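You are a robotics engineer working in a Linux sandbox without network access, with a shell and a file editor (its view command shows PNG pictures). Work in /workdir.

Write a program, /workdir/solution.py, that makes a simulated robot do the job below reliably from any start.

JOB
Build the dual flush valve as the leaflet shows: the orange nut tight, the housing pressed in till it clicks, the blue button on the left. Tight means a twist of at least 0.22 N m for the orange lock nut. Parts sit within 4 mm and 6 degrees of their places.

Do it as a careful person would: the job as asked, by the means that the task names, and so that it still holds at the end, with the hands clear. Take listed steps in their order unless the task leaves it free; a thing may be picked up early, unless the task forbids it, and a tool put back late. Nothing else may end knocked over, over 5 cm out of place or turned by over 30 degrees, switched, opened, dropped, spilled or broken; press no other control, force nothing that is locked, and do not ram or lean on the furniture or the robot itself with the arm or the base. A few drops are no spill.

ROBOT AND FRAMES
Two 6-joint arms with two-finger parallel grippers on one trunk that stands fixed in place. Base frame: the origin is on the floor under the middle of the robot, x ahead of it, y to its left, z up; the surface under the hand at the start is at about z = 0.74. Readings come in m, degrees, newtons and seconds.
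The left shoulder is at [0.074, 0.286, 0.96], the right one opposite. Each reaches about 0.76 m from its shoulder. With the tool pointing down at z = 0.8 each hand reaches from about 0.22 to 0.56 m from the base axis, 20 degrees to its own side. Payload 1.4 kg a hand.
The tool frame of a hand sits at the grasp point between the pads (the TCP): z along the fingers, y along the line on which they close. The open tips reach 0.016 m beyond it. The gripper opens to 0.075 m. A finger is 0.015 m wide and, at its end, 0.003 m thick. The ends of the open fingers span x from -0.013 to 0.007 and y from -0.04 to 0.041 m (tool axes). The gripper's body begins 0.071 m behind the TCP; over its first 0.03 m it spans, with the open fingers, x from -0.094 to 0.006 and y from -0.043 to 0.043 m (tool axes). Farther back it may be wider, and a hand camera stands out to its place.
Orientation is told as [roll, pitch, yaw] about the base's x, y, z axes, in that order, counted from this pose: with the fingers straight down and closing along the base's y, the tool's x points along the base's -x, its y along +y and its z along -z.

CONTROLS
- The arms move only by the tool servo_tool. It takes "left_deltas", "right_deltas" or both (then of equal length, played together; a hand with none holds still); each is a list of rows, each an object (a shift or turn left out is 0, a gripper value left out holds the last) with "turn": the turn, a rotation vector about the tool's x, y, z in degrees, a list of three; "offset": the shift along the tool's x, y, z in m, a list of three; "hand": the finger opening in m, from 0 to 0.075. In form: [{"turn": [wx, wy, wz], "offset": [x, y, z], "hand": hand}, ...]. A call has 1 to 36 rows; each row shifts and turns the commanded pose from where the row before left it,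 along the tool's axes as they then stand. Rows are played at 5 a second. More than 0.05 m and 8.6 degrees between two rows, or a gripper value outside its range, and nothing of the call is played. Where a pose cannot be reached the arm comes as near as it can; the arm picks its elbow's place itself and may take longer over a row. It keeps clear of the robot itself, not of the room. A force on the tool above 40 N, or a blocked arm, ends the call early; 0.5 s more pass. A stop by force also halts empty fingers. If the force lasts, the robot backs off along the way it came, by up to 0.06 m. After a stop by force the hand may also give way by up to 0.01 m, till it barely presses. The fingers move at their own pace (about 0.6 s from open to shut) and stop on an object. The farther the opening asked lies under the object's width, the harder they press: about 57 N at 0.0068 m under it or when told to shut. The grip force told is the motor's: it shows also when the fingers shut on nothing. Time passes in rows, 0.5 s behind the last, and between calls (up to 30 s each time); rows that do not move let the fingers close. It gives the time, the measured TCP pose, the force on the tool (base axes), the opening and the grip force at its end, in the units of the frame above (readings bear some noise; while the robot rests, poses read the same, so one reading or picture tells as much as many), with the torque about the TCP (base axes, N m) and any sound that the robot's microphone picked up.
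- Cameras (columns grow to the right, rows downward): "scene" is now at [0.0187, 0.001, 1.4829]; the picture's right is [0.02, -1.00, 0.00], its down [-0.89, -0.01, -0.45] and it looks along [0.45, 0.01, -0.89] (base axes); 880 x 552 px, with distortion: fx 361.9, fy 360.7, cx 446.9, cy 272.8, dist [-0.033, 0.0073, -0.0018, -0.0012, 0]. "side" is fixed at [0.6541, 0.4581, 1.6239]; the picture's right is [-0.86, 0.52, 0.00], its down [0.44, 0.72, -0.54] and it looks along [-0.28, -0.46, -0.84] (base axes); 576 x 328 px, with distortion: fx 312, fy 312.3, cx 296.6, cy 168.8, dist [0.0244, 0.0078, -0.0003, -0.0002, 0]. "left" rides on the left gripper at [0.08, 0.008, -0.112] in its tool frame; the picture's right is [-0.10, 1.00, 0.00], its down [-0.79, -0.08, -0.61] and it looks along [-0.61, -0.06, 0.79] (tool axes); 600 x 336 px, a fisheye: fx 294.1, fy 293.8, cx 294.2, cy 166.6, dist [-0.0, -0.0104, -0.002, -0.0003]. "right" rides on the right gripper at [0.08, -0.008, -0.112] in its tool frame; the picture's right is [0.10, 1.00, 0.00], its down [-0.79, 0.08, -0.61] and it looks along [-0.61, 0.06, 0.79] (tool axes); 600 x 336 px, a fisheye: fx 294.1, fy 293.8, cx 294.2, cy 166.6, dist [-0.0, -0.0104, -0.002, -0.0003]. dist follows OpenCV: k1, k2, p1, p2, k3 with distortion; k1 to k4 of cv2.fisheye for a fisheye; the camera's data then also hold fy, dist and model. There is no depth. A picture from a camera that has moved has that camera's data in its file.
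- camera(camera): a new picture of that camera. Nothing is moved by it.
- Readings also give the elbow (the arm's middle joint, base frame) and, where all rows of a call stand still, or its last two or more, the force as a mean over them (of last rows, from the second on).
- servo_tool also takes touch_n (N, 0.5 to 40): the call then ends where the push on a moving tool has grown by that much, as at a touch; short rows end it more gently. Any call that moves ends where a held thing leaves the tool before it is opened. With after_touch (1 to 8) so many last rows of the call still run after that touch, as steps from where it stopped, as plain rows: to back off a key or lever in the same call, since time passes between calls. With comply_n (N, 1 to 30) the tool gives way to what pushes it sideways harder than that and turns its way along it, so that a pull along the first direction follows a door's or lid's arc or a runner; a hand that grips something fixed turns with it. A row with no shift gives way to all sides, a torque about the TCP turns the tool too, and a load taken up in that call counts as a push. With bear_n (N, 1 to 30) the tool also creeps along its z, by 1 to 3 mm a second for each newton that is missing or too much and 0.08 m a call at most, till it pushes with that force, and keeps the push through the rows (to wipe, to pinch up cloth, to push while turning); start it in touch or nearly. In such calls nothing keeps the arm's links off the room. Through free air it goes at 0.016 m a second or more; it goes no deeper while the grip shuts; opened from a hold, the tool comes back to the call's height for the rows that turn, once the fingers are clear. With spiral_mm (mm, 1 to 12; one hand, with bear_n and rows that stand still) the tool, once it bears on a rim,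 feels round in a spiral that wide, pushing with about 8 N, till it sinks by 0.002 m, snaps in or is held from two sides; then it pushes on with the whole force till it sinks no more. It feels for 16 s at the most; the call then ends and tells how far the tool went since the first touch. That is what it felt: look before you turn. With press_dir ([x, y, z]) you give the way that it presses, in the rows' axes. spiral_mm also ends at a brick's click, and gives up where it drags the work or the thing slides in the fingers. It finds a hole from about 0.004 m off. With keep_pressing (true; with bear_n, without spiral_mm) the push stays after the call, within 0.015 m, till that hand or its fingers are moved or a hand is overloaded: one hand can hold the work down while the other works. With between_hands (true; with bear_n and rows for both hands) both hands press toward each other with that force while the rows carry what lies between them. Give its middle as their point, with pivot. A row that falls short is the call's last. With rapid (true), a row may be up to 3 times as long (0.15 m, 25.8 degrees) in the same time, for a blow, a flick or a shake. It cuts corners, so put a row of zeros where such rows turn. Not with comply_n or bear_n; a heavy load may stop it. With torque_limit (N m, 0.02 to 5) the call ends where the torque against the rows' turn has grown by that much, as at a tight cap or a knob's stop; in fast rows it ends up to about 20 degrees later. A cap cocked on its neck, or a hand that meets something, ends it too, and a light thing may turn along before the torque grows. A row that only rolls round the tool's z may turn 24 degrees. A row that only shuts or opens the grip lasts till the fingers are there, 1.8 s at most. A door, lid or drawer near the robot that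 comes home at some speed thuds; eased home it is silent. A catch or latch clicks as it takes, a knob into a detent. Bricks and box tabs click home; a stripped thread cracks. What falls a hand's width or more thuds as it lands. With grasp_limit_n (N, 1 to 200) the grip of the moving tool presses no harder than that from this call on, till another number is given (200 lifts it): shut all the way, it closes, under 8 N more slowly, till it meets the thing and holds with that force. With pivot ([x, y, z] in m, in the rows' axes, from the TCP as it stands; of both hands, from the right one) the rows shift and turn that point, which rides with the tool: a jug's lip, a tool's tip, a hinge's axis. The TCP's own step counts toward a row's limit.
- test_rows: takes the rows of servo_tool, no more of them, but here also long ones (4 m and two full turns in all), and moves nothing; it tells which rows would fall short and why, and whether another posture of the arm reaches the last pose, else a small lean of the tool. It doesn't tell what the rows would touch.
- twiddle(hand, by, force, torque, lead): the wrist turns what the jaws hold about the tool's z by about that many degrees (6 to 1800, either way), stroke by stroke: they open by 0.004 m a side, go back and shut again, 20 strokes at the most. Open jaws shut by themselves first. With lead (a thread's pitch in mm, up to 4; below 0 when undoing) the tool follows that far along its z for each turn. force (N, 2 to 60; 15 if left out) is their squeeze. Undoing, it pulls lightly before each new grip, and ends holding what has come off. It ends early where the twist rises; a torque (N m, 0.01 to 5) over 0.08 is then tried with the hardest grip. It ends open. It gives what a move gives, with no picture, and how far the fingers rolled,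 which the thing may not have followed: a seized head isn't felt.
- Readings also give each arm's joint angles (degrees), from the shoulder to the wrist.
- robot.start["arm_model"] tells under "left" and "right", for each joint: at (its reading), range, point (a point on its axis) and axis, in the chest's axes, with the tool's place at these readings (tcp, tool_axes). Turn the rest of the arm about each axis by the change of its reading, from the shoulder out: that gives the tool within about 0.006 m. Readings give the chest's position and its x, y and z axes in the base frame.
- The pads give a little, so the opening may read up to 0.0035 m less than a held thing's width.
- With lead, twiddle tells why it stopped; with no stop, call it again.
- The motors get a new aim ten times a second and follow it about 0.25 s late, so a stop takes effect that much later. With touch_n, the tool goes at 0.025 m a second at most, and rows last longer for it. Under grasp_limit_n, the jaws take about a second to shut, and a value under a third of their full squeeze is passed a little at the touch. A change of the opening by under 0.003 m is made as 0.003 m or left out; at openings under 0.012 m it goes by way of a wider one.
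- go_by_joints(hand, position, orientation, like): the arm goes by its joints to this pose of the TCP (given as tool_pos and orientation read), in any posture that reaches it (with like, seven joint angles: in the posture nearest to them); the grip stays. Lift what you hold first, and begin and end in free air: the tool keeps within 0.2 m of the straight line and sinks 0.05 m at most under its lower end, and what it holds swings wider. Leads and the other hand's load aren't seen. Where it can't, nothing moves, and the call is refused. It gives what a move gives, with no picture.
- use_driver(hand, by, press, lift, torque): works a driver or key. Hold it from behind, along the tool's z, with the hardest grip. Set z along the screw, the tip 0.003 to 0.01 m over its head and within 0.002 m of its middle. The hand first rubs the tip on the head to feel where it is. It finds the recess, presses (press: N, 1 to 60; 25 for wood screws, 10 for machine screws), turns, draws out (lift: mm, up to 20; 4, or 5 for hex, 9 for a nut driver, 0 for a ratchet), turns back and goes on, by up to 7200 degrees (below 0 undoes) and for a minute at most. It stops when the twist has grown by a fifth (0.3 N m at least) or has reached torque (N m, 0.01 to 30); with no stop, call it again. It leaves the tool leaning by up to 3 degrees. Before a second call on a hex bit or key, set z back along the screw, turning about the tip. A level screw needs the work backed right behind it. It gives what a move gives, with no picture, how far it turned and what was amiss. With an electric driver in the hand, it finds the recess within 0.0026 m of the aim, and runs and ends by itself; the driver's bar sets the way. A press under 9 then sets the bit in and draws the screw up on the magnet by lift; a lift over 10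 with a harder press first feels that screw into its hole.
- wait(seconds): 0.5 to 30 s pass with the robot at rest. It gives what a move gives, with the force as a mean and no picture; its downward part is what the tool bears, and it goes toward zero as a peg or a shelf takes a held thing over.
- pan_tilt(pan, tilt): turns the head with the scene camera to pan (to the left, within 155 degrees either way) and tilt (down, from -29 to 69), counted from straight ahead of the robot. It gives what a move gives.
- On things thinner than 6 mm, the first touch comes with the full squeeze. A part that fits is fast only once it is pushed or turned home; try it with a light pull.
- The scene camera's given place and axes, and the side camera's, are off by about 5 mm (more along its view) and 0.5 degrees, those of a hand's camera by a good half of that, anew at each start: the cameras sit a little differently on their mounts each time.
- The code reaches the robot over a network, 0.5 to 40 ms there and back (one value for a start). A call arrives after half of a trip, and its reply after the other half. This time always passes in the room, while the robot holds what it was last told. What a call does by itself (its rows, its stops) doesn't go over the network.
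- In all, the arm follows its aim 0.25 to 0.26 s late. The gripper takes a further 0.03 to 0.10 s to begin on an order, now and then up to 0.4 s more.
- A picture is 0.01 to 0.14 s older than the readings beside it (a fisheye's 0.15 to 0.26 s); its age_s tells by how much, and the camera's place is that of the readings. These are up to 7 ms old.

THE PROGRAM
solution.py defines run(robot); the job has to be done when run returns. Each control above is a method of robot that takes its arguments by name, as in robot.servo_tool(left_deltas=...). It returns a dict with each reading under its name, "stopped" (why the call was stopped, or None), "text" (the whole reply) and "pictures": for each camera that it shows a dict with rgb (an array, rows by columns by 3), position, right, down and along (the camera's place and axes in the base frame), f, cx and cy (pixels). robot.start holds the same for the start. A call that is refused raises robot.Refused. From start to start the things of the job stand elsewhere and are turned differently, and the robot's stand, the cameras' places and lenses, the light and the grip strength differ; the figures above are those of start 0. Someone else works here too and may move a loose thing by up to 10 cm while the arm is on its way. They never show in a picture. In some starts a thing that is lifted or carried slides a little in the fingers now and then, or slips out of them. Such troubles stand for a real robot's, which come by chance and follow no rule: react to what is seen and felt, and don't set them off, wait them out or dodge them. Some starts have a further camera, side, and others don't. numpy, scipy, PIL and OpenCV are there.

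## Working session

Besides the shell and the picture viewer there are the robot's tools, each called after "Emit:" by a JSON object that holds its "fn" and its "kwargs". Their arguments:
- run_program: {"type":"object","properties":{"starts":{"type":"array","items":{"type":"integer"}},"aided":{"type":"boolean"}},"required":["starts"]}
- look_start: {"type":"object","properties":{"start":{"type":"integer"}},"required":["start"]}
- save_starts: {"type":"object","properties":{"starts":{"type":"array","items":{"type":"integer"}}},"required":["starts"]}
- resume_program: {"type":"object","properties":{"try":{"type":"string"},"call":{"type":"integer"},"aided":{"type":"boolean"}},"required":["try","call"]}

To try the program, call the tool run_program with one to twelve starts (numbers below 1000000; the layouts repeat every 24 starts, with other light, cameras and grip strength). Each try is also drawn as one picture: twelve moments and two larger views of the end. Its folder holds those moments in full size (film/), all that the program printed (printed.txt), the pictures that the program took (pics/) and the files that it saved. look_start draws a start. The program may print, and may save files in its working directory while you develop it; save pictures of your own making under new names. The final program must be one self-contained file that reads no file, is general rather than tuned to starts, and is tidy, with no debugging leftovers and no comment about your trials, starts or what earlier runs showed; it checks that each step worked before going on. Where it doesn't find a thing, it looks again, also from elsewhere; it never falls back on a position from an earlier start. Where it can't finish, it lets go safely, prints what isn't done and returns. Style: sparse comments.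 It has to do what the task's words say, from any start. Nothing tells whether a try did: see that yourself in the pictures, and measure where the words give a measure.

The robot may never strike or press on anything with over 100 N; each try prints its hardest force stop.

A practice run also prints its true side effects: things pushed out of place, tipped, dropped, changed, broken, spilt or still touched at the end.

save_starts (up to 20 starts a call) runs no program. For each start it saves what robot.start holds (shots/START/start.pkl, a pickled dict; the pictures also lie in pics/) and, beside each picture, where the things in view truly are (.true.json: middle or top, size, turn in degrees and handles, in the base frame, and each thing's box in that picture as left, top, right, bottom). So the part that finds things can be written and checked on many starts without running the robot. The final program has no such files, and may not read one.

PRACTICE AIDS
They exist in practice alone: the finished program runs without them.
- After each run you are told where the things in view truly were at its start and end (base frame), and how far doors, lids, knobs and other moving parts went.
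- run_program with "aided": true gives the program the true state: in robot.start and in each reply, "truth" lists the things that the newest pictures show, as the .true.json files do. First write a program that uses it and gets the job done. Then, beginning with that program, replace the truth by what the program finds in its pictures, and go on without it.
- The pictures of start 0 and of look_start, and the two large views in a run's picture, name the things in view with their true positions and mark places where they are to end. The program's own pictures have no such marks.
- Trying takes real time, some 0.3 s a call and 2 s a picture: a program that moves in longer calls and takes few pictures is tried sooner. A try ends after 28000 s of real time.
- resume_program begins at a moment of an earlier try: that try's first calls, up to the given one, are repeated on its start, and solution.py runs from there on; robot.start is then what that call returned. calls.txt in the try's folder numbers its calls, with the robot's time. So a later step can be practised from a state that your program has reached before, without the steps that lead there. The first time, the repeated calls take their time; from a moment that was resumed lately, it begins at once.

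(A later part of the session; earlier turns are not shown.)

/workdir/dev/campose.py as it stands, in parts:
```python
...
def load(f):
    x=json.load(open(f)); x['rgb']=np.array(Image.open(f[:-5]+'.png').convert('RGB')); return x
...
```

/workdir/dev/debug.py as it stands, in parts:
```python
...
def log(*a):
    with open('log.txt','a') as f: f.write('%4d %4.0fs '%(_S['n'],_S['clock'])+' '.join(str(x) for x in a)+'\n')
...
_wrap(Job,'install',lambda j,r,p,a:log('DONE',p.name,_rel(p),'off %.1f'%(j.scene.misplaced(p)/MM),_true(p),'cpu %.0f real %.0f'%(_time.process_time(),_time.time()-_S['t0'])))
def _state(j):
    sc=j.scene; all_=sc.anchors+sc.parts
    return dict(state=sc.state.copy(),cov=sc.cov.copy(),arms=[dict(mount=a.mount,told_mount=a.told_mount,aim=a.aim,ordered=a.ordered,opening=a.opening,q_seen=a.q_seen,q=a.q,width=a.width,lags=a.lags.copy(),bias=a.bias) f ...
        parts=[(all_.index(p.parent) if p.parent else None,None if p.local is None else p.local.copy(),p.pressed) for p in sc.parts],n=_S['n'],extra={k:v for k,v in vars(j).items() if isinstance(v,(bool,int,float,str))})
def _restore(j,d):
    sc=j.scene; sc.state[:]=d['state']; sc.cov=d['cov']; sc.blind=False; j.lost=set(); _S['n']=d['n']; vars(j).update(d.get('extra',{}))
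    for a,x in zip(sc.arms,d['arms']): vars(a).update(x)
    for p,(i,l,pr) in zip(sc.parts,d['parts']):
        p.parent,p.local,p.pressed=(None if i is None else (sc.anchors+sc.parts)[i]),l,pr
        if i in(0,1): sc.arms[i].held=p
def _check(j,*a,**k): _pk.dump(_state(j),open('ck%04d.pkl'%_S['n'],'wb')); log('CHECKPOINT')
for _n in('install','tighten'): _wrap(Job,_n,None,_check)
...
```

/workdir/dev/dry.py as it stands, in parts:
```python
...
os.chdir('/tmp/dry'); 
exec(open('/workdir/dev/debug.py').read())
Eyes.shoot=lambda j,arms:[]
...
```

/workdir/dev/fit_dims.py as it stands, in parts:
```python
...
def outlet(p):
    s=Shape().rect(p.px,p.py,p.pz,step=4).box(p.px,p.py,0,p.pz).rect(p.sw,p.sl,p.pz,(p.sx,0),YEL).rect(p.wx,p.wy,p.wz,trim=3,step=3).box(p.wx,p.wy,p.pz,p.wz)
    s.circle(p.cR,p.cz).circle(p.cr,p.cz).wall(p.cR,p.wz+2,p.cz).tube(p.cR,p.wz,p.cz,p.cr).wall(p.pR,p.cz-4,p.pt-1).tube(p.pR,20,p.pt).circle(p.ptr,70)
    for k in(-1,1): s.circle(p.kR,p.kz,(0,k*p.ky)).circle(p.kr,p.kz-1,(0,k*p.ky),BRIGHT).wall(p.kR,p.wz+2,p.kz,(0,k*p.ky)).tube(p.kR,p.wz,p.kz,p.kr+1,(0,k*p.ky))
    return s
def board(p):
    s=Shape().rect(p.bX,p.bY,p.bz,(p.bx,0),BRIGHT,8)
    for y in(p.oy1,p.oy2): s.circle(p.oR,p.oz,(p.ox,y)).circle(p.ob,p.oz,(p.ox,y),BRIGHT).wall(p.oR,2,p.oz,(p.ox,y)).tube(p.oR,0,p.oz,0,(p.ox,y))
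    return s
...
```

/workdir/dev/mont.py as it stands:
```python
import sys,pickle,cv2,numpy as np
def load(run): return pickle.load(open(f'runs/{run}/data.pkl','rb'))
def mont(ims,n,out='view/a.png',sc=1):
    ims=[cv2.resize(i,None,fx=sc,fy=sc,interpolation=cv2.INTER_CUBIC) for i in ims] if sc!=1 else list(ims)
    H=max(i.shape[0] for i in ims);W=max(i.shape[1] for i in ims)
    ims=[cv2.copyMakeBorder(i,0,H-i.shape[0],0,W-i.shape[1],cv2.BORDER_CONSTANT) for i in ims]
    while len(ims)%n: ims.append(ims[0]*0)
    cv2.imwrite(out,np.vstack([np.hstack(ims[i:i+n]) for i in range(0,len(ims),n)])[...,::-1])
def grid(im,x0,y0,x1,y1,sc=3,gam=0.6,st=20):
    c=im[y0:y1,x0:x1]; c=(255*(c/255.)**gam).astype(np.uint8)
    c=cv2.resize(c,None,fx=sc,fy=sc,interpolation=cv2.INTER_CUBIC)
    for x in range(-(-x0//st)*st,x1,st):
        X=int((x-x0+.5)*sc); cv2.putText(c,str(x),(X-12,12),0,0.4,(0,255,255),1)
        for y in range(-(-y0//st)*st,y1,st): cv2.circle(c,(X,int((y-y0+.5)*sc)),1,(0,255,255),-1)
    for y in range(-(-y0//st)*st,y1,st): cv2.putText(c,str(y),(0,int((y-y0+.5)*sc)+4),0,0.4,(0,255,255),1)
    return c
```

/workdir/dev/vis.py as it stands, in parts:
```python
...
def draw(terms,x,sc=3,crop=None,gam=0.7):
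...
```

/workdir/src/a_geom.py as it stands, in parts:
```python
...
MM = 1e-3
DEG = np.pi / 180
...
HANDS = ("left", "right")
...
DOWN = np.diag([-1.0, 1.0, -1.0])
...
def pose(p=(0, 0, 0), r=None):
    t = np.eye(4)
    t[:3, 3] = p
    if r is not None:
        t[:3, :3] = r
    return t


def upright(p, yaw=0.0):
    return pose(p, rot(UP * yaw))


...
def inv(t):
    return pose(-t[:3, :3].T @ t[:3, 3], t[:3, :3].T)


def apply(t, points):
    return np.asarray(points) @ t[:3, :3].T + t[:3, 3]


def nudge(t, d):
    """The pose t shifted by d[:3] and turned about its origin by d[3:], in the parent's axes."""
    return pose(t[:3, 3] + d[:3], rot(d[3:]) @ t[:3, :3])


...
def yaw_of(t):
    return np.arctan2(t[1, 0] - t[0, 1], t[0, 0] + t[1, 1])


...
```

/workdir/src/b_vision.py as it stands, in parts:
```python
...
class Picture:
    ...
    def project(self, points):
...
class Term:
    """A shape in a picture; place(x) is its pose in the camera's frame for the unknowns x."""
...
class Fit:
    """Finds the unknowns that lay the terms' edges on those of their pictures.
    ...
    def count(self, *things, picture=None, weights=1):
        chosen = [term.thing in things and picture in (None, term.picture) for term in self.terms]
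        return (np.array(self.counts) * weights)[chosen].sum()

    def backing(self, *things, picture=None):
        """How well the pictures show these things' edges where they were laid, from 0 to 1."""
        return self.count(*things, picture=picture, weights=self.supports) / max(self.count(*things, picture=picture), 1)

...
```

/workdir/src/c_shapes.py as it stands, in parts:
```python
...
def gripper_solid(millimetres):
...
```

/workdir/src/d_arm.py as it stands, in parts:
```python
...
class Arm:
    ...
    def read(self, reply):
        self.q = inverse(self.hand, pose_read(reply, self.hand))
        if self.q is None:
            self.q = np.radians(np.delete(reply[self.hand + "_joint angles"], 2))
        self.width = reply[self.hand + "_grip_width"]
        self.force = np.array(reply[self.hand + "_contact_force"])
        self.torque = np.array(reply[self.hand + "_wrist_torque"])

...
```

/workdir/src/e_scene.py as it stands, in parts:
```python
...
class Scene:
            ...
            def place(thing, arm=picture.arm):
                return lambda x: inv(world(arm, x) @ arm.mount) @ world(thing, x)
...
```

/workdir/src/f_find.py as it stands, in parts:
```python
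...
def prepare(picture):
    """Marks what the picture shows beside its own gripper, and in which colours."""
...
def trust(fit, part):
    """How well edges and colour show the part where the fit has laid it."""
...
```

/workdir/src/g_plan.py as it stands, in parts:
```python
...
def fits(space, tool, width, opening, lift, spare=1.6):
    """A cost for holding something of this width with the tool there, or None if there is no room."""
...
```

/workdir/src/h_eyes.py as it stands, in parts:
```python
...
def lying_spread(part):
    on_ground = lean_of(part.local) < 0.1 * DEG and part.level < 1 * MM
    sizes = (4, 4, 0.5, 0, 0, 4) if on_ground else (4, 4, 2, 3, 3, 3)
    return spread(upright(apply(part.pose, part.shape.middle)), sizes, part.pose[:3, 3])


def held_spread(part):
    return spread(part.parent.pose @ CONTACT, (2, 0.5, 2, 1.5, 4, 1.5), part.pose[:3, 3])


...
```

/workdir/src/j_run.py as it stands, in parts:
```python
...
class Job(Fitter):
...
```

```bash
cd /workdir && sed -n 1,12p runs/021_start11/calls.txt | cut -c1-150; cat runs/021_start11/pics/052_left.json | tr -d ' \n' | cut -c1-600; echo; grep -c camera runs/021_start11/calls.txt; cat dev/st.py dev/campose.py | head -40
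```

```text
1 5.4 s servo_tool
2 11.2 s servo_tool
3 13.3 s servo_tool
4 13.3 s camera
5 15.4 s servo_tool
6 15.5 s camera
7 17.8 s servo_tool
8 17.8 s camera
9 20.0 s servo_tool
10 20.0 s camera
11 26.2 s servo_tool
12 26.2 s camera
{"position":[0.2406,0.0744,0.9794],"right":[0.9089,0.4165,0.0221],"down":[0.2588,-0.6047,0.7532],"along":[0.327,-0.6789,-0.6574],"f":294.1,"cx":294.2,"cy":166.6,"fy":293.8,"dist":[-0.0,-0.0104,-0.002,-0.0003],"model":"fisheye","age_s":0.219}

379
import pickle,sys,numpy as np,json,glob
np.set_printoptions(precision=1,suppress=True,linewidth=200)
run=sys.argv[1]; rec=pickle.load(open('/workdir/runs/%s/rec.pkl'%run,'rb')); D=np.pi/180
t=json.load(open(glob.glob('/workdir/shots/%s/pics/*scene.true.json'%run.split('start')[1])[0]))
t=t if isinstance(t,list) else t.get('things',t)
print([x['centre'] for x in t if 'outlet' in x['name']])
for r in rec:
    if r[0]=='fit' and r[1] in map(int,sys.argv[2:]):
        s=r[3]['state']; c=np.sqrt(np.diag(r[3]['cov']))
        print(r[1],'L',s[:9]/D,s[9:12]*1e3,'R',s[24:33]/D,s[33:36]*1e3,'B',s[48:50]*1e3,'O',s[51:53]*1e3,'sd',c[51:53]*1e3)
# offline: true camera poses of all pictures of a run -> view/cam_RUN.pkl
exec(open('/workdir/dev/vis.py').read())
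from PIL import Image
run=sys.argv[1]; d='/workdir/runs/'+run; S=run.split('start')[1]
rec=pickle.load(open(d+'/rec.pkl','rb'))
def load(f):
    x=json.load(open(f)); x['rgb']=np.array(Image.open(f[:-5]+'.png').convert('RGB')); return x
class R:
    start=pickle.load(open('/workdir/shots/%s/start.pkl'%S,'rb'))
t=json.load(open(glob.glob('/workdir/shots/%s/pics/*scene.true.json'%S)[0])); t=t if isinstance(t,list) else t['things']
O=[x for x in t if 'outlet' in x['name']][0]['centre']
sc=Scene(R)
fits=[r for r in rec if r[0]=='fit']
refs={'left':[r for r in fits if r[1]<=23][-1][3],'right':[r for r in fits if r[1]<=36][-1][3]}
pics={h:[] for h in HANDS}
for f in sorted(glob.glob(d+'/pics/*_left.json')+glob.glob(d+'/pics/*_right.json')):
    h='left' if 'left.' in f else 'right'; x=json.load(open(f))
    u,_,vt=np.linalg.svd(np.array([x['right'],x['down'],x['along']]).T)
    pics[h].append((f,inverse(h,pose(x['position'],u@vt)@inv(refs[h]['arms'][HANDS.index(h)]['told_mount']))))
out=[]; last={h:np.zeros(6) for h in HANDS}; prevq={h:[] for h in HANDS}
for r in rec:
    if r[0]=='cmd': prevq[r[2]].append((r[3],r[4],r[5],r[6])); continue
    _,n,ps,state=r
    for _,h,q,w in ps:
        if np.abs(q-last[h]).max()<5*DEG: continue
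        last[h]=q; i=HANDS.index(h); arm=sc.arms[i]
        f=min(pics[h],key=lambda p:np.abs(p[1]-q).max() if p[1] is not None else 9)[0]
        sc.state[:]=refs[h]['state']; sc.state[18:24]=0; sc.state[42:48]=0
        for a,x in zip(sc.arms,state['arms']): vars(a).update(x)
        for p,(k,l) in zip(sc.parts,state['parts']): p.parent,p.local=(None if k is None else sc.anchors[k]),l
```

```bash
cd /workdir && cat > dev/rp.py <<'EOF'
"""Offline replay: Run('021_start11').at(51) -> job, pictures (state after that fit)."""
exec(open('/workdir/dev/vis.py').read())
from PIL import Image
_src=open('/workdir/dev/debug.py').read(); _S={}
exec(_src[_src.index('def _state(j)'):_src.index('def _check(')])
def loadpic(f):
    x=json.load(open(f)); x['rgb']=np.array(Image.open(f[:-5]+'.png').convert('RGB')); return x
def rel(job,p):
    t=inv(job.scene.outlet.pose)@p.pose
    return np.r_[t[:3,3]/MM,t[:2,2]/DEG,yaw_of(t)/DEG].round(1)
class Run:
    start=pickle.load(open('/workdir/shots/0/start.pkl','rb'))
    def __init__(s,name):
        s.d='/workdir/runs/'+name; s.rec=pickle.load(open(s.d+'/rec.pkl','rb'))
        calls=[int(l.split()[0]) for l in open(s.d+'/calls.txt') if 'camera' in l]
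        files=sorted((f for f in glob.glob(s.d+'/pics/*.json') if '/000_' not in f and 'true' not in f),key=lambda f:int(f.split('/')[-1].split('_')[0]))
        s.files=dict(zip(calls,files)); s.fits={r[1]:r for r in s.rec if r[0]=='fit' and r[2]}
    def at(s,n):
        _,_,ps,state=s.fits[n]; job=Job(s); _restore(job,pickle.loads(pickle.dumps(state))); pics=[]
        for _,h,q,w in ps:
            k=max(c for c,f in s.files.items() if c<=n and f.endswith(h+'.json')); p=Picture(loadpic(s.files[k])); arm=job.arms[HANDS.index(h)]
            p.arm,p.width,p.mount=arm,w,arm.mount; p.camera=inv(job.scene.board.pose)@arm.pose@arm.mount; pics.append(prepare(p))
        return job,pics
    def cmds(s,a,b):
        for r in s.rec:
            if r[0]=='cmd' and a<=r[1]<=b: print(r[1],r[2][0],'aim',(r[3]/DEG).round(1),'q',(r[4]/DEG).round(1),'F',r[5],'w %.1f'%(r[7]/MM))
def show(fit,thing,pic,w=120,h=100,sc=5,dots=True):
    ts=[t for t in fit.terms if t.picture is pic and t.thing is thing]; t=ts[0]
    u,v=pic.project(apply(t.place(fit.x),t.shape.middle))
    if not dots: t=Term(pic,t.shape,lambda x:pose((0,0,-1))); ts=[t]
    return draw(ts,fit.x,sc,(u,v,w,h))[::-1,::-1]
EOF
cat > /tmp/t.py <<'EOF'
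exec(open('/workdir/dev/rp.py').read())
R=Run('021_start11'); ims=[]
for n in (42,51,74):
    job,pics=R.at(n); p=job.parts[0]
    fit=job.scene.fit(pics,{p:held_spread(p) if n>42 else lying_spread(p)})
    print(n,fit.count(p),fit.backing(p),trust(fit,p))
    ims+=[show(fit,p,pics[0],dots=False),show(fit,p,pics[0])]
mont(ims[::2]+ims[1::2],3)
EOF
python /tmp/t.py
```

```text
42 138 0.34501115127374965 0.32569052680241967
51 125 0.052844671270866624 0.02753485503060945
74 117 0.15075676869543256 0.09447424171580439
```

View /workdir/view/a.png

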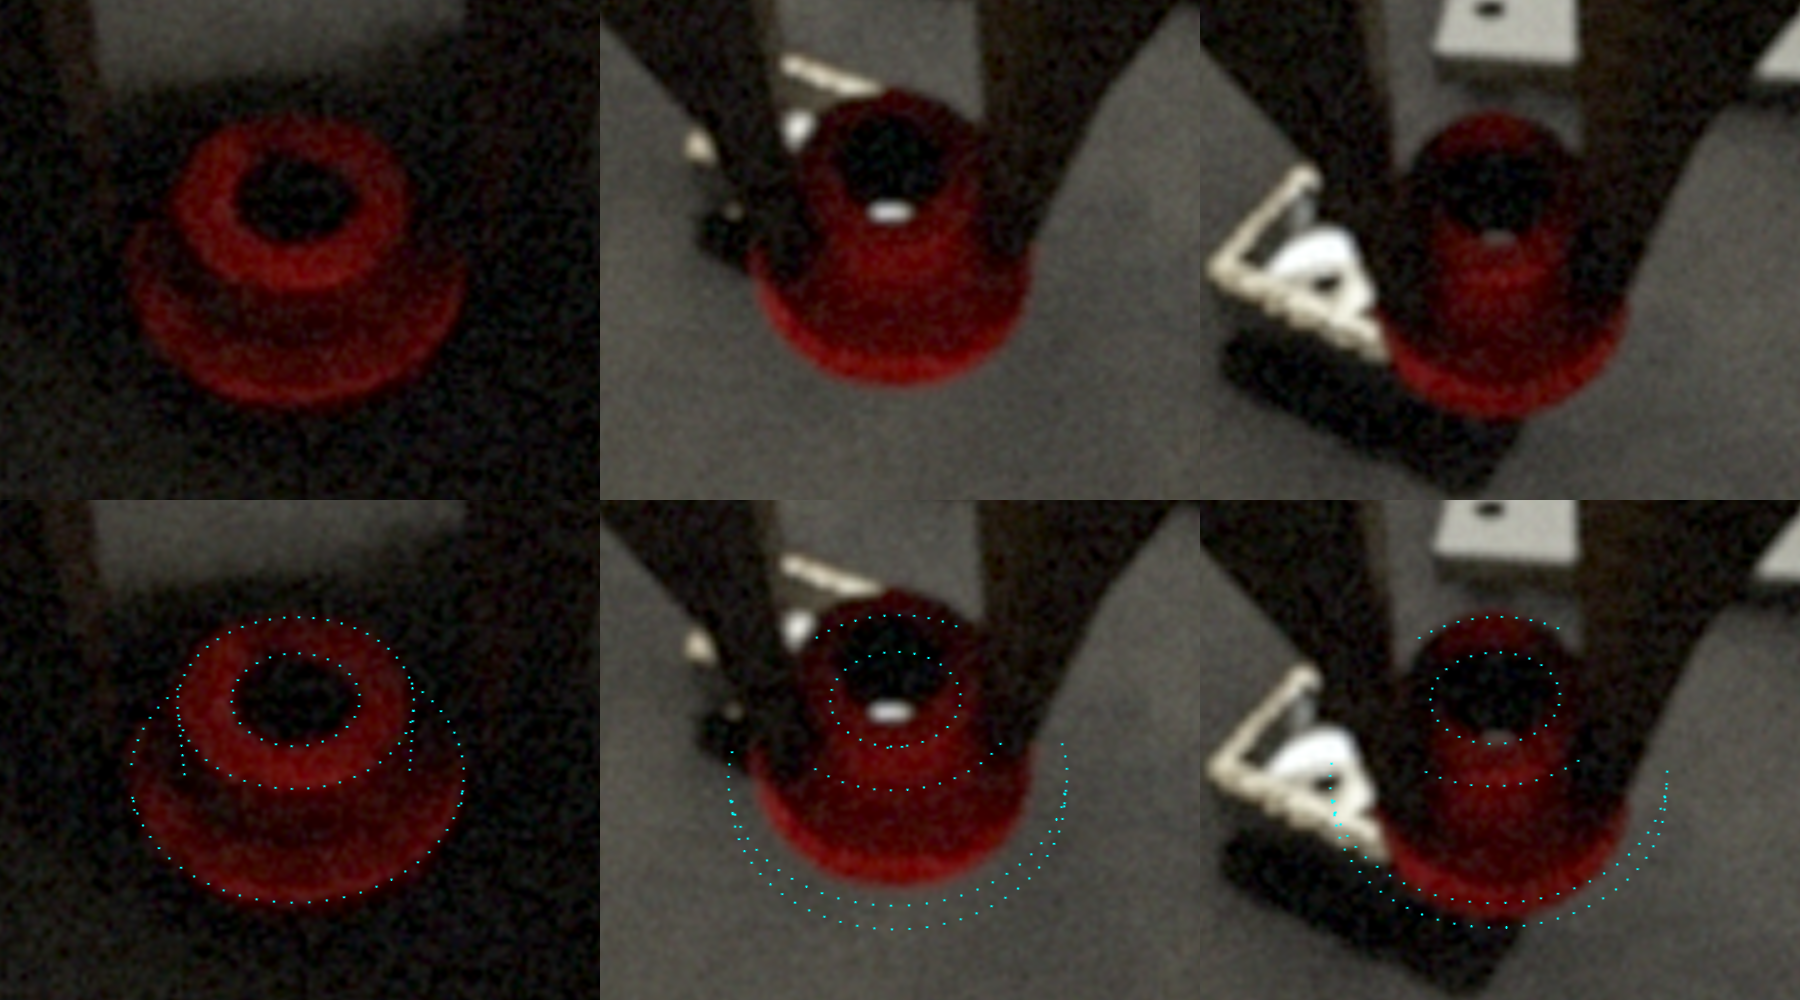

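```bash
cd /workdir && cat > /tmp/t.py <<'EOF'
exec(open('/workdir/dev/rp.py').read())
inv=np.linalg.inv
ims=[]
for run in ('021_start11','021_start0','021_start18','021_start3'):
  R=Run(run)
  ns=[n for n,r in R.fits.items() if r[3]['parts'][0][0] in (0,1)]
  for n in ns[:1]+[n for n in ns if len(R.fits[n][2])==2][:2]:
    job,pics=R.at(n); p=job.parts[0]; arm=p.parent; P=p.pose; T=arm.pose
    yaw=yaw_of(inv(P)@T@pose(r=DOWN)); A=upright((0,0,7*MM),yaw)
    def place(pic,k):
        def f(x):
            S=A@np.diag([1+x[6],1+x[7],1+x[8],1])@inv(A)
            return inv(pic.arm.pose@pic.mount)@pose(x[9:12]*k)@nudge(P,x[:6])@S
        return f
    terms=[Term(pic,p.shape,place(pic,pic.arm is not arm),[(gripper_solid(round(arm.width/MM)),lambda x,pic=pic:inv(pic.arm.pose@pic.mount)@T,MM)],thing=p) for pic in pics]
    sy=arm.width/.024-1
    fit=Fit(terms,block_diag(held_spread(p)*1.5,np.diag([.05,.15,.05]),np.eye(3)*MM),400,start=np.r_[np.zeros(6),.04,sy,0,0,0,0])
    print(run,n,len(pics),'w/24 %.3f'%(1+sy),'scale',1+fit.x[6:9],np.sqrt(np.diag(fit.cov))[6:9],fit.supports and np.round(fit.supports,2),fit.x[:3]/MM)
    if len(ims)<12: ims+=[show(fit,p,pic,100,90,4) for pic in pics]
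mont(ims[:12],4)
EOF
python /tmp/t.py
```

```text
021_start11 51 1 w/24 0.838 scale [0.97 0.83 0.99] [0.03 0.02 0.04] [0.38] [ 2.01 -3.24  2.17]
021_start11 164 2 w/24 0.825 scale [0.99 0.85 1.  ] [0.02 0.02 0.03] [0.34 0.61] [-0.91 -1.06  0.27]
021_start11 167 2 w/24 0.825 scale [0.98 0.84 1.  ] [0.02 0.02 0.03] [0.38 0.63] [-1.16 -1.45  0.  ]
021_start0 48 1 w/24 0.846 scale [1.04 0.92 1.02] [0.02 0.02 0.05] [0.37] [-1.31  0.22  0.55]
021_start0 52 2 w/24 0.846 scale [1.03 0.97 0.97] [0.02 0.02 0.03] [0.31 0.31] [-0.27 -1.   -3.1 ]
021_start0 55 2 w/24 0.846 scale [1.03 1.   0.96] [0.01 0.02 0.03] [0.27 0.33] [-0.67 -1.66 -4.89]
021_start18 51 1 w/24 0.708 scale [0.98 0.72 0.99] [0.04 0.03 0.04] [0.35] [1.22 0.17 0.37]
021_start18 94 2 w/24 0.812 scale [0.97 0.82 0.99] [0.01 0.01 0.03] [0.39 0.63] [ 0.48  1.34 -0.6 ]
021_start18 97 2 w/24 0.812 scale [0.96 0.81 1.01] [0.01 0.02 0.03] [0.4  0.57] [ 0.68  1.32 -0.79]
021_start3 47 1 w/24 0.833 scale [1.03 0.91 1.04] [0.03 0.02 0.04] [0.54] [-0.35 -3.79  0.1 ]
021_start3 51 2 w/24 0.833 scale [1.04 0.87 0.99] [0.02 0.01 0.03] [0.4 0.5] [-0.85 -0.78  0.84]
021_start3 54 2 w/24 0.833 scale [1.05 0.91 1.  ] [0.02 0.01 0.03] [0.26 0.58] [ 0.06 -0.8   0.39]
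```

View /workdir/view/a.png

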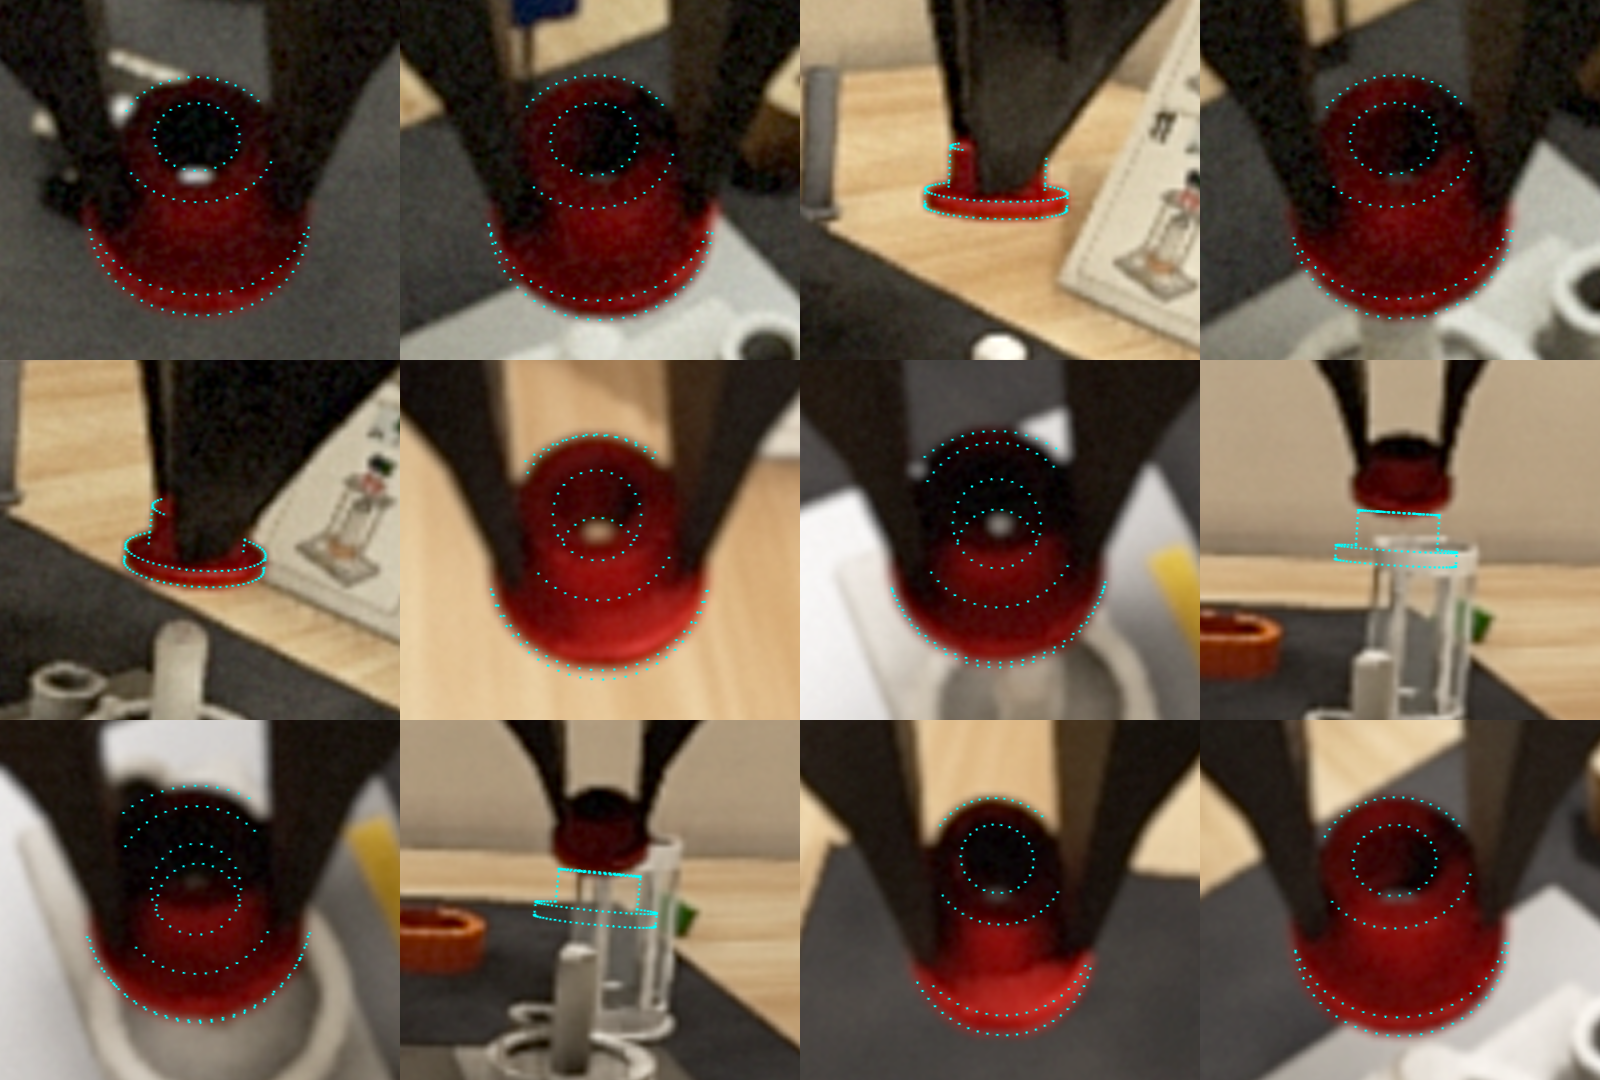

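```bash
cd /workdir && cat > dev/l.sh <<'EOF'
#!/bin/bash
# l.sh RUN from to [grep -v pattern]
awk -v a=${2:-0} -v b=${3:-99999} '($1+0>=a && $1+0<=b)' /workdir/runs/$1/log.txt | grep -v "CHECKP\|^$\|${4:-XXXX}" | sed 's/  */ /g; s/\[ /[/g; s/\. /  /g; s/\.\]/]/g; s/-0 /0 /g; s/  */ /g; s/ [0-9]*s / /; s/true mid/T/; s/ push $//; s/glide \(left\|right\) miss/g/' | cut -c1-${W:-150}
EOF
chmod +x dev/l.sh; cat runs/021_start*/log.txt | awk '/PICK/{n=$4" "$5} /fingers .* 0.0 ->/{if(n){w[n]=w[n]" "$7; n=""}} END{for(k in w) print k, w[k]}'; dev/l.sh 021_start17 37 150 "search\|wide" | cut -c1-135 | head -130
```

```text
red seal  20.3 20.3 18.1 18.6 20.1 18.8 19.8 19.8 19.8 19.8 20.1 17.8 17.8 17.5 17.0 18.7 19.5 20.0 20.0 17.8
left leg  11.1 11.2 11.2 11.0 11.0 11.2
orange nut  56.7 56.8 57.1 56.6 57.0 56.7
green float  33.2 34.3 33.0 34.6 34.3 34.3
bridge left  30.9
button housing  33.5 59.7 59.1 59.2 33.8 59.6 59.3 59.1 59.3 59.1 59.1 59.6 59.8
blue float  33.5 34.7 34.3 34.6 33.1 34.7
overflow tube  18.9 18.8 19.0 19.2 18.8 19.1 18.9
bridge right  31.3 31.0 31.4 31.5
right leg  11.1 11.2 10.9 11.0 11.3 10.9
cage left  42.4 42.2 42.5 42.6 41.6 42.3
blue button  22.4 22.1 22.5 22.3
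green button  22.7 22.4 22.5 33.1 33.1 32.9 27.1 32.9 22.3
 38 fit r B372/0.61 O388/0.60 z 0.7 zp 0.1
 38 red seal 156/0.70/0.70 [-103.2 -82.9 0 0 0 0 ] T [-103 -83 7] tilt 0 yaw 3.0 err [-0.2 0.1 0.4]
 39 g [-1.8 -0.4 0.3 -0.2 0.2 0 ] F [0.5 -1.3 2.8]
 40 fit r B240/0.47 O101/0.57 z 0.8 zp 0.1
 40 red seal 141/0.63/0.63 [-103.5 -83 0.1 0 0 0 ] T [-103 -83 7] tilt 0 yaw 3.0 err [-0.5 0 0.5]
 41 g [-0.7 -0.5 0 -0.2 0.1 0 ] F [0.4 -1.3 2.5]
 42 fit r B146/0.59 O46/0.49 z 0.2 zp 0.2
 42 red seal 140/0.52/0.52 [-103.5 -83 0 0 0 0 ] T [-103 -83 7] tilt 0 yaw 3.0 err [-0.5 0 0.4]
 44 settle 2 0.8 [-0.7 -0.6 -0.5 -0.4 -0.3 0.3]
 45 fingers right 0.0 -> 17.8 5.4
 46 g [-0.9 0.8 -3.2 -0.2 0.5 0.1] [-104.4 -82.7 106.7 0.5 0.2 0.1] F [0.1 -0.5 -3.7]
 47 fit r B359/0.60 O200/0.59 z 1.2 zp 0.9
 47 red seal 117/0.24/0.21 [-104.6 -82.6 105.5 3.1 1.7 0.1] T [-104 -83 113] tilt 1 yaw 3.0 err [-0.2 0.6 -0.1]
 47 INSERT red seal
 47 PRESENT red seal
 48 OBSERVE red seal 
 49 THREAD red seal 0.0700 0.0308
 49 ALIGN red seal 0.0700
 51 fit l B244/0.70 O547/0.62 r B249/0.55 O534/0.60 z 1.8 zp 0.2
 51 red seal 228/0.40/0.36 [-0.1 1.4 109.1 -1.8 -6.8 0.6] T [1 -2 116] tilt 3 yaw 2.0 err [-1.4 2.5 0.4]
 52 g [0 -0.5 1.1 0 -0.2 0.1] [1 -0.1 90.1 -0.2 0 0.1] F [-12 -7.4 -1.6]
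 54 fit l B244/0.69 O545/0.60 r B220/0.49 O520/0.63 z 0.6 zp 0.5
 54 red seal 215/0.41/0.36 [0.2 -0.4 90.3 0.8 0 0 ] T [2 -3 97] tilt 6 yaw 2.0 err [-1.7 2.6 0.7]
 55 g [-1.8 -0.5 -3.5 -0.1 0.4 -0.1] [-0.7 0.1 72.5 0.4 0.1 -0.1] F [8.5 4 1 ]
 61 settle 6 1.4 [1 0.7 1.4 -0.1 -0.5 0.8]
 63 fit l B244/0.72 O528/0.63 r B186/0.43 O496/0.63 z 1.7 zp 1.0
 63 red seal 219/0.44/0.41 [2 1.5 75.2 -2.1 -2 1.1] T [3 -1 82] tilt 6 yaw 3.0 err [-1.2 2.3 0.6]
 69 settle 6 2.9 [-2.1 -0.6 -1.3 1.5 -1.6 2.2]
 71 fit l B243/0.68 O520/0.64 r B189/0.42 O487/0.62 z 1.3 zp 0.5
 71 red seal 214/0.42/0.39 [-0.6 -0.1 73.4 -1.2 -2.2 2.1] T [1 -2 80] tilt 6 yaw 4.0 err [-1.8 1.6 0.8]
 77 settle 6 1.8 [0.6 0.2 0.1 2.3 -1.7 2.7]
 79 fit l B243/0.71 O527/0.64 r B184/0.43 O494/0.61 z 1.9 zp 0.2
 79 red seal 214/0.42/0.37 [1.3 0.8 75.3 -1.1 -2.4 2.7] T [3 -1 82] tilt 6 yaw 5.0 err [-1.9 1.5 0.7]
 79 aligned [1.3 0.8 5.3 2.4 -1.2 2.7]
 79 PLUNGE red seal 0.0700
 81 plunged [3.8 2.5 68.4 -1.4 -2.3 2.8] F [-5.9 -3.3 4.2]
 81 DRIVE red seal 0.0308 
 82 g [3.5 3 3.8 0.9 -1 0 ] [3.5 3 68.7 -1 -0.9 0 ] F [-10.6 -8.1 0.8] push 0
 83 g [3.7 3.4 3 0.7 -0.9 0.1] [3.7 3.4 68.2 -0.9 -0.7 0.1] F [-0.8 -1.2 4.8] push 3
 84 g [1.7 2.3 1.6 0.2 -0.6 0 ] [1.7 2.3 66.3 -0.6 -0.2 0 ] F [-8.2 -5.2 6.6] push 6
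 85 g [1.8 0.5 3.4 0.5 -0.6 0.1] [1.8 0.5 66.2 -0.6 -0.5 0.1] F [-6 -2.4 7 ] push 6
 88 fit l B241/0.71 O511/0.62 r B186/0.41 O484/0.62 z 2.3 zp 2.3
 88 red seal 226/0.41/0.33 [0.3 1.5 71.9 -5.4 -4.4 1.1] T [1 -1 78] tilt 10 yaw -5.0 err [-1.4 1.9 1.3]
 88 TROUBLE the way is out of reach
 88 RECOVER red seal 
 89 g [1.8 -1.3 -2.5 0 0 -0.1] F [-0.1 -1 -3.6]
 89 INSTALL red seal 
 89 INSERT red seal
 89 PRESENT red seal
 91 OBSERVE red seal 
 92 THREAD red seal 0.0700 0.0308
 92 ALIGN red seal 0.0700
 94 fit l B338/0.60 O567/0.57 r B52/0.88 O424/0.59 z 2.2 zp 0.6
 94 red seal 219/0.36/0.30 [-1 -1.1 101.4 0.3 0.1 45 ] T [1 -2 108] tilt 8 yaw 39.0 err [-1.9 0.9 0.8]
 95 g [2.4 1.7 3.2 0.5 -0.6 0 ] [3.3 2.3 92.2 -0.6 -0.5 45 ] F [10.7 6.4 1.3]
 97 fit l B338/0.60 O567/0.58 r B51/0.87 O436/0.60 z 0.7 zp 0.4
 97 red seal 222/0.41/0.34 [3.4 2 92.8 -0.3 -0.7 45 ] T [6 1 100] tilt 9 yaw 39.0 err [-2.6 0.9 0.2]
 98 g [-1.8 -0.5 -3.7 -0.1 0.6 0.1] [-0.8 0.2 72.3 0.6 0.1 45.1] F [10.1 4.7 0.6]
 101 settle 3 0.5 [-0.2 0.2 -0.7 0 -0.1 -0.4]
 103 fit l B339/0.61 O549/0.58 r B44/0.84 O390/0.62 z 1.5 zp 0.5
 103 red seal 221/0.38/0.30 [0.4 1.2 74 0.8 0.1 44.6] T [3 1 81] tilt 8 yaw 39.0 err [-2.5 0.2 0.4]
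 103 aligned [0.4 1.2 4 -0.1 0.8 -0.4]
 103 PLUNGE red seal 0.0700
 105 plunged [-1 0.3 69.4 0.8 1 44.3] F [-10.8 -7.1 2.2]
 105 DRIVE red seal 0.0308 
 106 g [0.7 -2 5.2 -0.1 -0.3 -0.2] [0.7 -2 71.1 -0.3 0.1 44.8] F [9.9 7.3 1.7] push 0
 107 g [0.1 -1.1 1 -0.2 0.1 -0.1] [0.1 -1.1 68.6 0.1 0.2 44.9] F [-5 -2.8 5.1] push 3
 108 g [-0.6 -0.8 3.3 0 -0.1 0 ] [-0.6 -0.8 68.4 -0.1 0 45 ] F [-7.6 -4.4 5.5] push 3
 109 g [-0.7 -0.2 2.8 0.2 0 0.1] [-0.7 -0.2 67.7 0 -0.2 45.1] F [-3.8 -2.1 9.4] push 6
 112 fit l B340/0.59 O550/0.61 r B45/0.85 O384/0.59 z 2.9 zp 0.3
 112 red seal 223/0.38/0.32 [-0.5 1 71.5 -0.2 -1.1 45.3] T [2 1 78] tilt 9 yaw 40.0 err [-2.5 -0.2 0.9]
 113 g [-2.5 -0.7 -0.7 -0.3 0.6 0.2] [-2.5 -0.8 77.3 0.6 0.3 45.2] F [-11.7 -8.4 -1.3]
 113 ALIGN red seal 0.0700
 115 fit l B340/0.60 O572/0.61 r B45/0.84 O381/0.63 z 2.1 zp 0.2
 115 red seal 221/0.40/0.34 [-1.8 -1.8 77.5 0.8 0.3 45.1] T [1 -2 84] tilt 8 yaw 39.0 err [-2.7 0.2 0.9]
 121 settle 6 1.5 [-0.7 -0.3 -2.5 0.2 -1.1 -6.4]
 123 fit l B339/0.60 O552/0.61 r B47/0.87 O403/0.62 z 1.8 zp 0.4
 123 red seal 222/0.40/0.33 [0.5 -0.5 72.6 -0.7 -0.1 38.4] T [3 -1 79] tilt 10 yaw 33.0 err [-2.6 0.5 1 ]
 124 settle 1 1.0 [-0.3 -0.2 -1.6 0.3 -0.4 -5 ]
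 126 fit l B339/0.59 O552/0.59 r B46/0.82 O399/0.58 z 2.4 zp 0.4
 126 red seal 225/0.39/0.34 [0.8 0.3 72 -0.5 -0.3 39.9] T [3 0 79] tilt 10 yaw 34.0 err [-2.2 0.3 0.4]
 129 settle 3 0.8 [-0.6 -0.3 -1.4 0.4 -0.7 -5.4]
 131 fit l B339/0.61 O552/0.61 r B46/0.83 O405/0.61 z 3.1 zp 0.2
 131 red seal 224/0.41/0.36 [0.3 1.2 73.1 -0.6 -1 39.7] T [3 0 80] tilt 10 yaw 34.0 err [-2.8 1.1 0.5]
 131 aligned [0.3 1.2 3.1 1 -0.5 -5.3]
 131 PLUNGE red seal 0.0700
 133 plunged [-0.3 1 69.6 -0.3 -0.5 40.1] F [-8.9 -4.7 2.4]
 133 DRIVE red seal 0.0308 
 134 g [0.6 1.1 5.4 0.4 -0.2 -0.1] [0.6 1.2 71.4 -0.2 -0.4 44.9] F [10.5 7.1 1.7] push 0
 135 g [0 0.7 1 0.3 -0.1 0 ] [0 0.7 69 -0.1 -0.3 45 ] F [-7 -5.6 4.3] push 3
 136 g [0.3 0.5 3.6 0 -0.3 0.1] [0.3 0.5 69.1 -0.3 0 45.1] F [1.5 1.1 6.3] push 3
 137 g [0.1 0.6 2.4 -0.2 -0.3 0.2] [0.1 0.6 68 -0.3 0.2 45.2] F [-0.7 -0.1 6.6] push 6
 140 fit l B340/0.60 O550/0.60 r B42/0.86 O383/0.60 z 1.5 zp 0.3
 140 red seal 223/0.38/0.33 [0.4 0.8 71.8 -0.8 -0.3 45.3] T [3 0 79] tilt 11 yaw 40.0 err [-2.7 0.7 0.2]
 141 g [-0.8 0.3 -0.8 0.2 0.1 -0.1] [-0.8 0.3 77.2 0.1 -0.2 44.9] F [-8.8 -6.1 -0.7]
 141 ALIGN red seal 0.0700
 143 fit l B340/0.60 O572/0.59 r B44/0.87 O392/0.60 z 1.8 zp 0.2
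 143 red seal 224/0.38/0.34 [-0.8 1 77.1 0.1 0 44.9] T [1 1 84] tilt 10 yaw 40.0 err [-1.8 0 0.5]
 149 settle 6 1.1 [0.1 0.9 1.3 -0.6 1.4 6.3]
```

```bash
cd /workdir && n=$(grep -n "passed its limit" runs/021_start17/log.txt | head -1 | awk '{print $2}'); echo $n; dev/l.sh 021_start17 $((n-22)) $((n+30)) "search\|wide\|fit " | cut -c1-170 | head -75
```

```text
284
 263 plunged [-0.7 0.2 69.1 1.7 -0.8 15.6] F [1.5 0.5 3.9]
 263 DRIVE red seal 0.0308 
 264 g [0.2 0.6 3.9 0.1 -0.4 -0.1] [0.2 0.6 69.5 -0.4 -0.1 14.9] F [8.6 4.2 0 ] push 0
 265 g [-0.2 0.6 0 -0.1 0 0.2] [-0.3 0.6 66 0 0.1 15.2] F [-10.2 -6.3 2.7] push 3
 266 g [0 0.2 2 -0.2 0.1 0.2] [0 0.2 64.5 0.1 0.2 15.2] F [-0.3 0.3 5.8] push 3
 267 g [0.2 0.7 4 0 -0.1 0.2] [0.2 0.7 65 -0.1 0 15.2] F [10.8 5.1 5.7] push 3
 268 g [0.3 -0.1 2.3 0 -0.3 0 ] [0.3 -0.1 63.8 -0.3 0 15 ] F [1.2 1.4 4.2] push 6
 271 red seal 220/0.46/0.43 [-1 0.7 65.4 -0.9 -3 15.3] T [-1 0 73] tilt 3 yaw 8.0 err [-0.1 0.3 -0.3]
 271 PRESS red seal 
 271 DRIVE red seal 0.0168 
 272 g [-1.4 1.7 2.8 0.6 0.1 0.1] [-1.4 1.7 64.7 0.1 -0.6 15.1] F [-11.5 -7.9 -1.1] push 0
 273 g [-1.4 1.6 2.7 0.2 0.2 -0.1] [-1.4 1.6 63.9 0.2 -0.2 14.9] F [-12.6 -6 3.1] push 3
 274 g [-1.4 1 -0.2 0.1 0.2 0 ] [-1.4 1 60.3 0.2 -0.1 15 ] F [-7.1 -3.6 7.9] push 6
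 275 g [-0.7 0.5 2.1 0 0.1 0 ] [-0.7 0.5 58.9 0.1 0 15 ] F [1.8 2.2 9.8] push 6
 276 g [-0.5 0.1 3.4 0 0.1 0 ] [-0.5 0.1 58.8 0.1 0 15 ] F [2 1.7 11 ] push 6
 277 g [-1.2 0.2 -2.8 -0.3 0.2 0.2] [-1.2 0.2 52.5 0.2 0.3 15.2] F [-3.8 -1.6 10.4] push 9
 278 g [-0.5 -0.5 4.4 0 0.1 -0.1] [-0.5 -0.5 53.4 0.1 0 14.9] F [7.6 5.2 9.3] push 9
 279 g [-0.7 -0.6 1.1 0.1 0.1 -0.1] [-0.7 -0.6 51 0.1 -0.1 14.9] F [-0.9 1.3 8.8] push 12
 280 g [-1.1 -0.6 -5.5 -0.1 0.4 0 ] [-1.1 -0.6 42 0.4 0.1 15 ] F [-8.6 -4.5 12.1] push 12
 281 g [-0.6 -0.9 -2.3 -0.1 0.3 0.1] [-0.6 -0.9 36.2 0.3 0.1 15.1] F [1.9 1.5 9.8] push 12
 282 g [-0.9 0 3.4 -0.1 0.3 0.1] [-0.9 0 36.1 0.3 0.1 15.1] F [2.6 2.5 10 ] push 12
 283 g [-0.9 -0.1 2.6 0.1 0 -0.1] [-0.9 -0.1 35.2 0 -0.1 14.9] F [6.1 3.5 14.3] push 15
 284 REPLY stopped in row 3 (right hand): the force on the tool passed its limit at 40 N (the readings are from after the stop); the commanded pose is
 285 RESET right
 285 REPLY None stops so far: 1, the hardest at 40 N
 285 TROUBLE the right arm was held up: stopped in row 3 (right hand): the force on the tool passed its limit at 40 N (the readings are from after the
 285 RECOVER red seal 
 286 REPLY None stops so far: 1, the hardest at 40 N
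 286 g [-0.1 0.4 3.7 0 0 0.1] F [-0.7 0.1 -4.2]
 286 INSTALL red seal 
 286 INSERT red seal
 286 PRESENT red seal
 286 OBSERVE red seal 
 287 REPLY None stops so far: 1, the hardest at 40 N
 289 red seal 44/0.63/0.61 [0.2 -0.5 32.1 -2.8 1.6 15 ] T [0 0 40] tilt 5 yaw 9.0 err [-0.2 -0.3 -0.5]
 289 PRESS red seal 
 289 DRIVE red seal 0.0168 
 290 REPLY None stops so far: 1, the hardest at 40 N
 290 g [0.2 -0.5 3.2 -0.2 -0.5 0 ] [0.2 -0.5 31.7 -0.5 0.2 15 ] F [-13.6 -5.8 1.1] push 0
 291 REPLY None stops so far: 1, the hardest at 40 N
 291 g [0.8 -0.3 2.9 -0.3 -0.3 0.1] [0.8 -0.3 31.1 -0.3 0.3 15.1] F [3.7 2.3 5.5] push 3
 292 REPLY None stops so far: 1, the hardest at 40 N
 292 g [0.2 -0.3 1.5 -0.3 -0.1 0.1] [0.2 -0.3 29.1 -0.1 0.3 15.1] F [-10.2 -4.9 7.4] push 6
 293 REPLY None stops so far: 1, the hardest at 40 N
 293 g [0.6 -0.1 4.7 0 -0.4 0 ] [0.6 -0.1 30.3 -0.4 0 15 ] F [1.7 0.8 5.2] push 6
 294 REPLY None stops so far: 1, the hardest at 40 N
 294 g [0.5 0.1 1.7 -0.2 -0.2 0.1] [0.5 0.1 28.5 -0.2 0.2 15.1] F [-8 -5 11.1] push 9
 295 REPLY None stops so far: 1, the hardest at 40 N
 295 g [0 -0.1 3.1 0 -0.1 0.1] [0 -0.1 28.1 -0.1 0 15.1] F [-8.8 -3.4 12 ] push 9
 296 REPLY None stops so far: 1, the hardest at 40 N
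 296 g [0.3 -0.3 3.1 0 -0.1 0.1] [0.3 -0.3 27.7 -0.1 0 15.1] F [-4.8 -2.3 14.7] push 12
 297 REPLY None stops so far: 1, the hardest at 40 N
 297 g [-0.2 -0.3 2.6 0 0 0.1] [-0.2 -0.3 26.8 0 0 15.1] F [-2.2 -0.2 17.7] push 15
 298 REPLY None stops so far: 1, the hardest at 40 N
 298 g [-0.4 0 2.7 0.2 0 0.1] [-0.4 0 26 0 -0.2 15.1] F [2.1 1.8 21.9] push 18
 299 REPLY None stops so far: 1, the hardest at 40 N
 301 red seal 47/0.66/0.58 [0.2 0 31.4 -1.7 -1 15.1] T [0 0 39] tilt 2 yaw 9.0 err [-0.1 -0.1 -0.2]
 301 CENTRE red seal 
 302 REPLY None stops so far: 1, the hardest at 40 N
 302 g [4.2 2.4 1.3 0.5 -0.8 0.1] [4.2 2.4 32.7 -0.8 -0.5 15.1] F [-6.1 -2.9 0.8]
 303 REPLY None stops so far: 1, the hardest at 40 N
 304 REPLY None stops so far: 1, the hardest at 40 N
 305 REPLY None stops so far: 1, the hardest at 40 N
 305 settle 3 3.4 [3.2 1.1 0.9 0.3 -0.5 0.2]
 307 red seal 42/0.68/0.61 [0.2 -0.4 32.4 -0.8 -0.6 15.1] T [0 0 39] tilt 1 yaw 9.0 err [0.1 -0.5 0.8]
 307 RELEASE red seal
 307 LET_GO red seal 0.0742
 308 REPLY None stops so far: 1, the hardest at 40 N
 308 fingers right 31.0 -> 30.8 0.1
 310 red seal 99/0.44/0.40 [-0.1 0.2 32 -0.6 -0.7 15.1] T [0 0 39] tilt 1 yaw 9.0 err [-0.2 0.1 0.4]
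 310 DONE red seal [-0.1 0.2 30.8 -0.6 -0.7 15.1] off 0.3 T [0 0 39] tilt 1 yaw 9.0 err [-0.2 0.1 -0.8] cpu 93 real 1078
 310 INSTALL overflow tube 
 310 FETCH overflow tube
 310 PICK overflow tube left [[0.48 0.39 0.76] az 87 t -33] 0.0200
 311 REPLY None stops so far: 1, the hardest at 40 N
```

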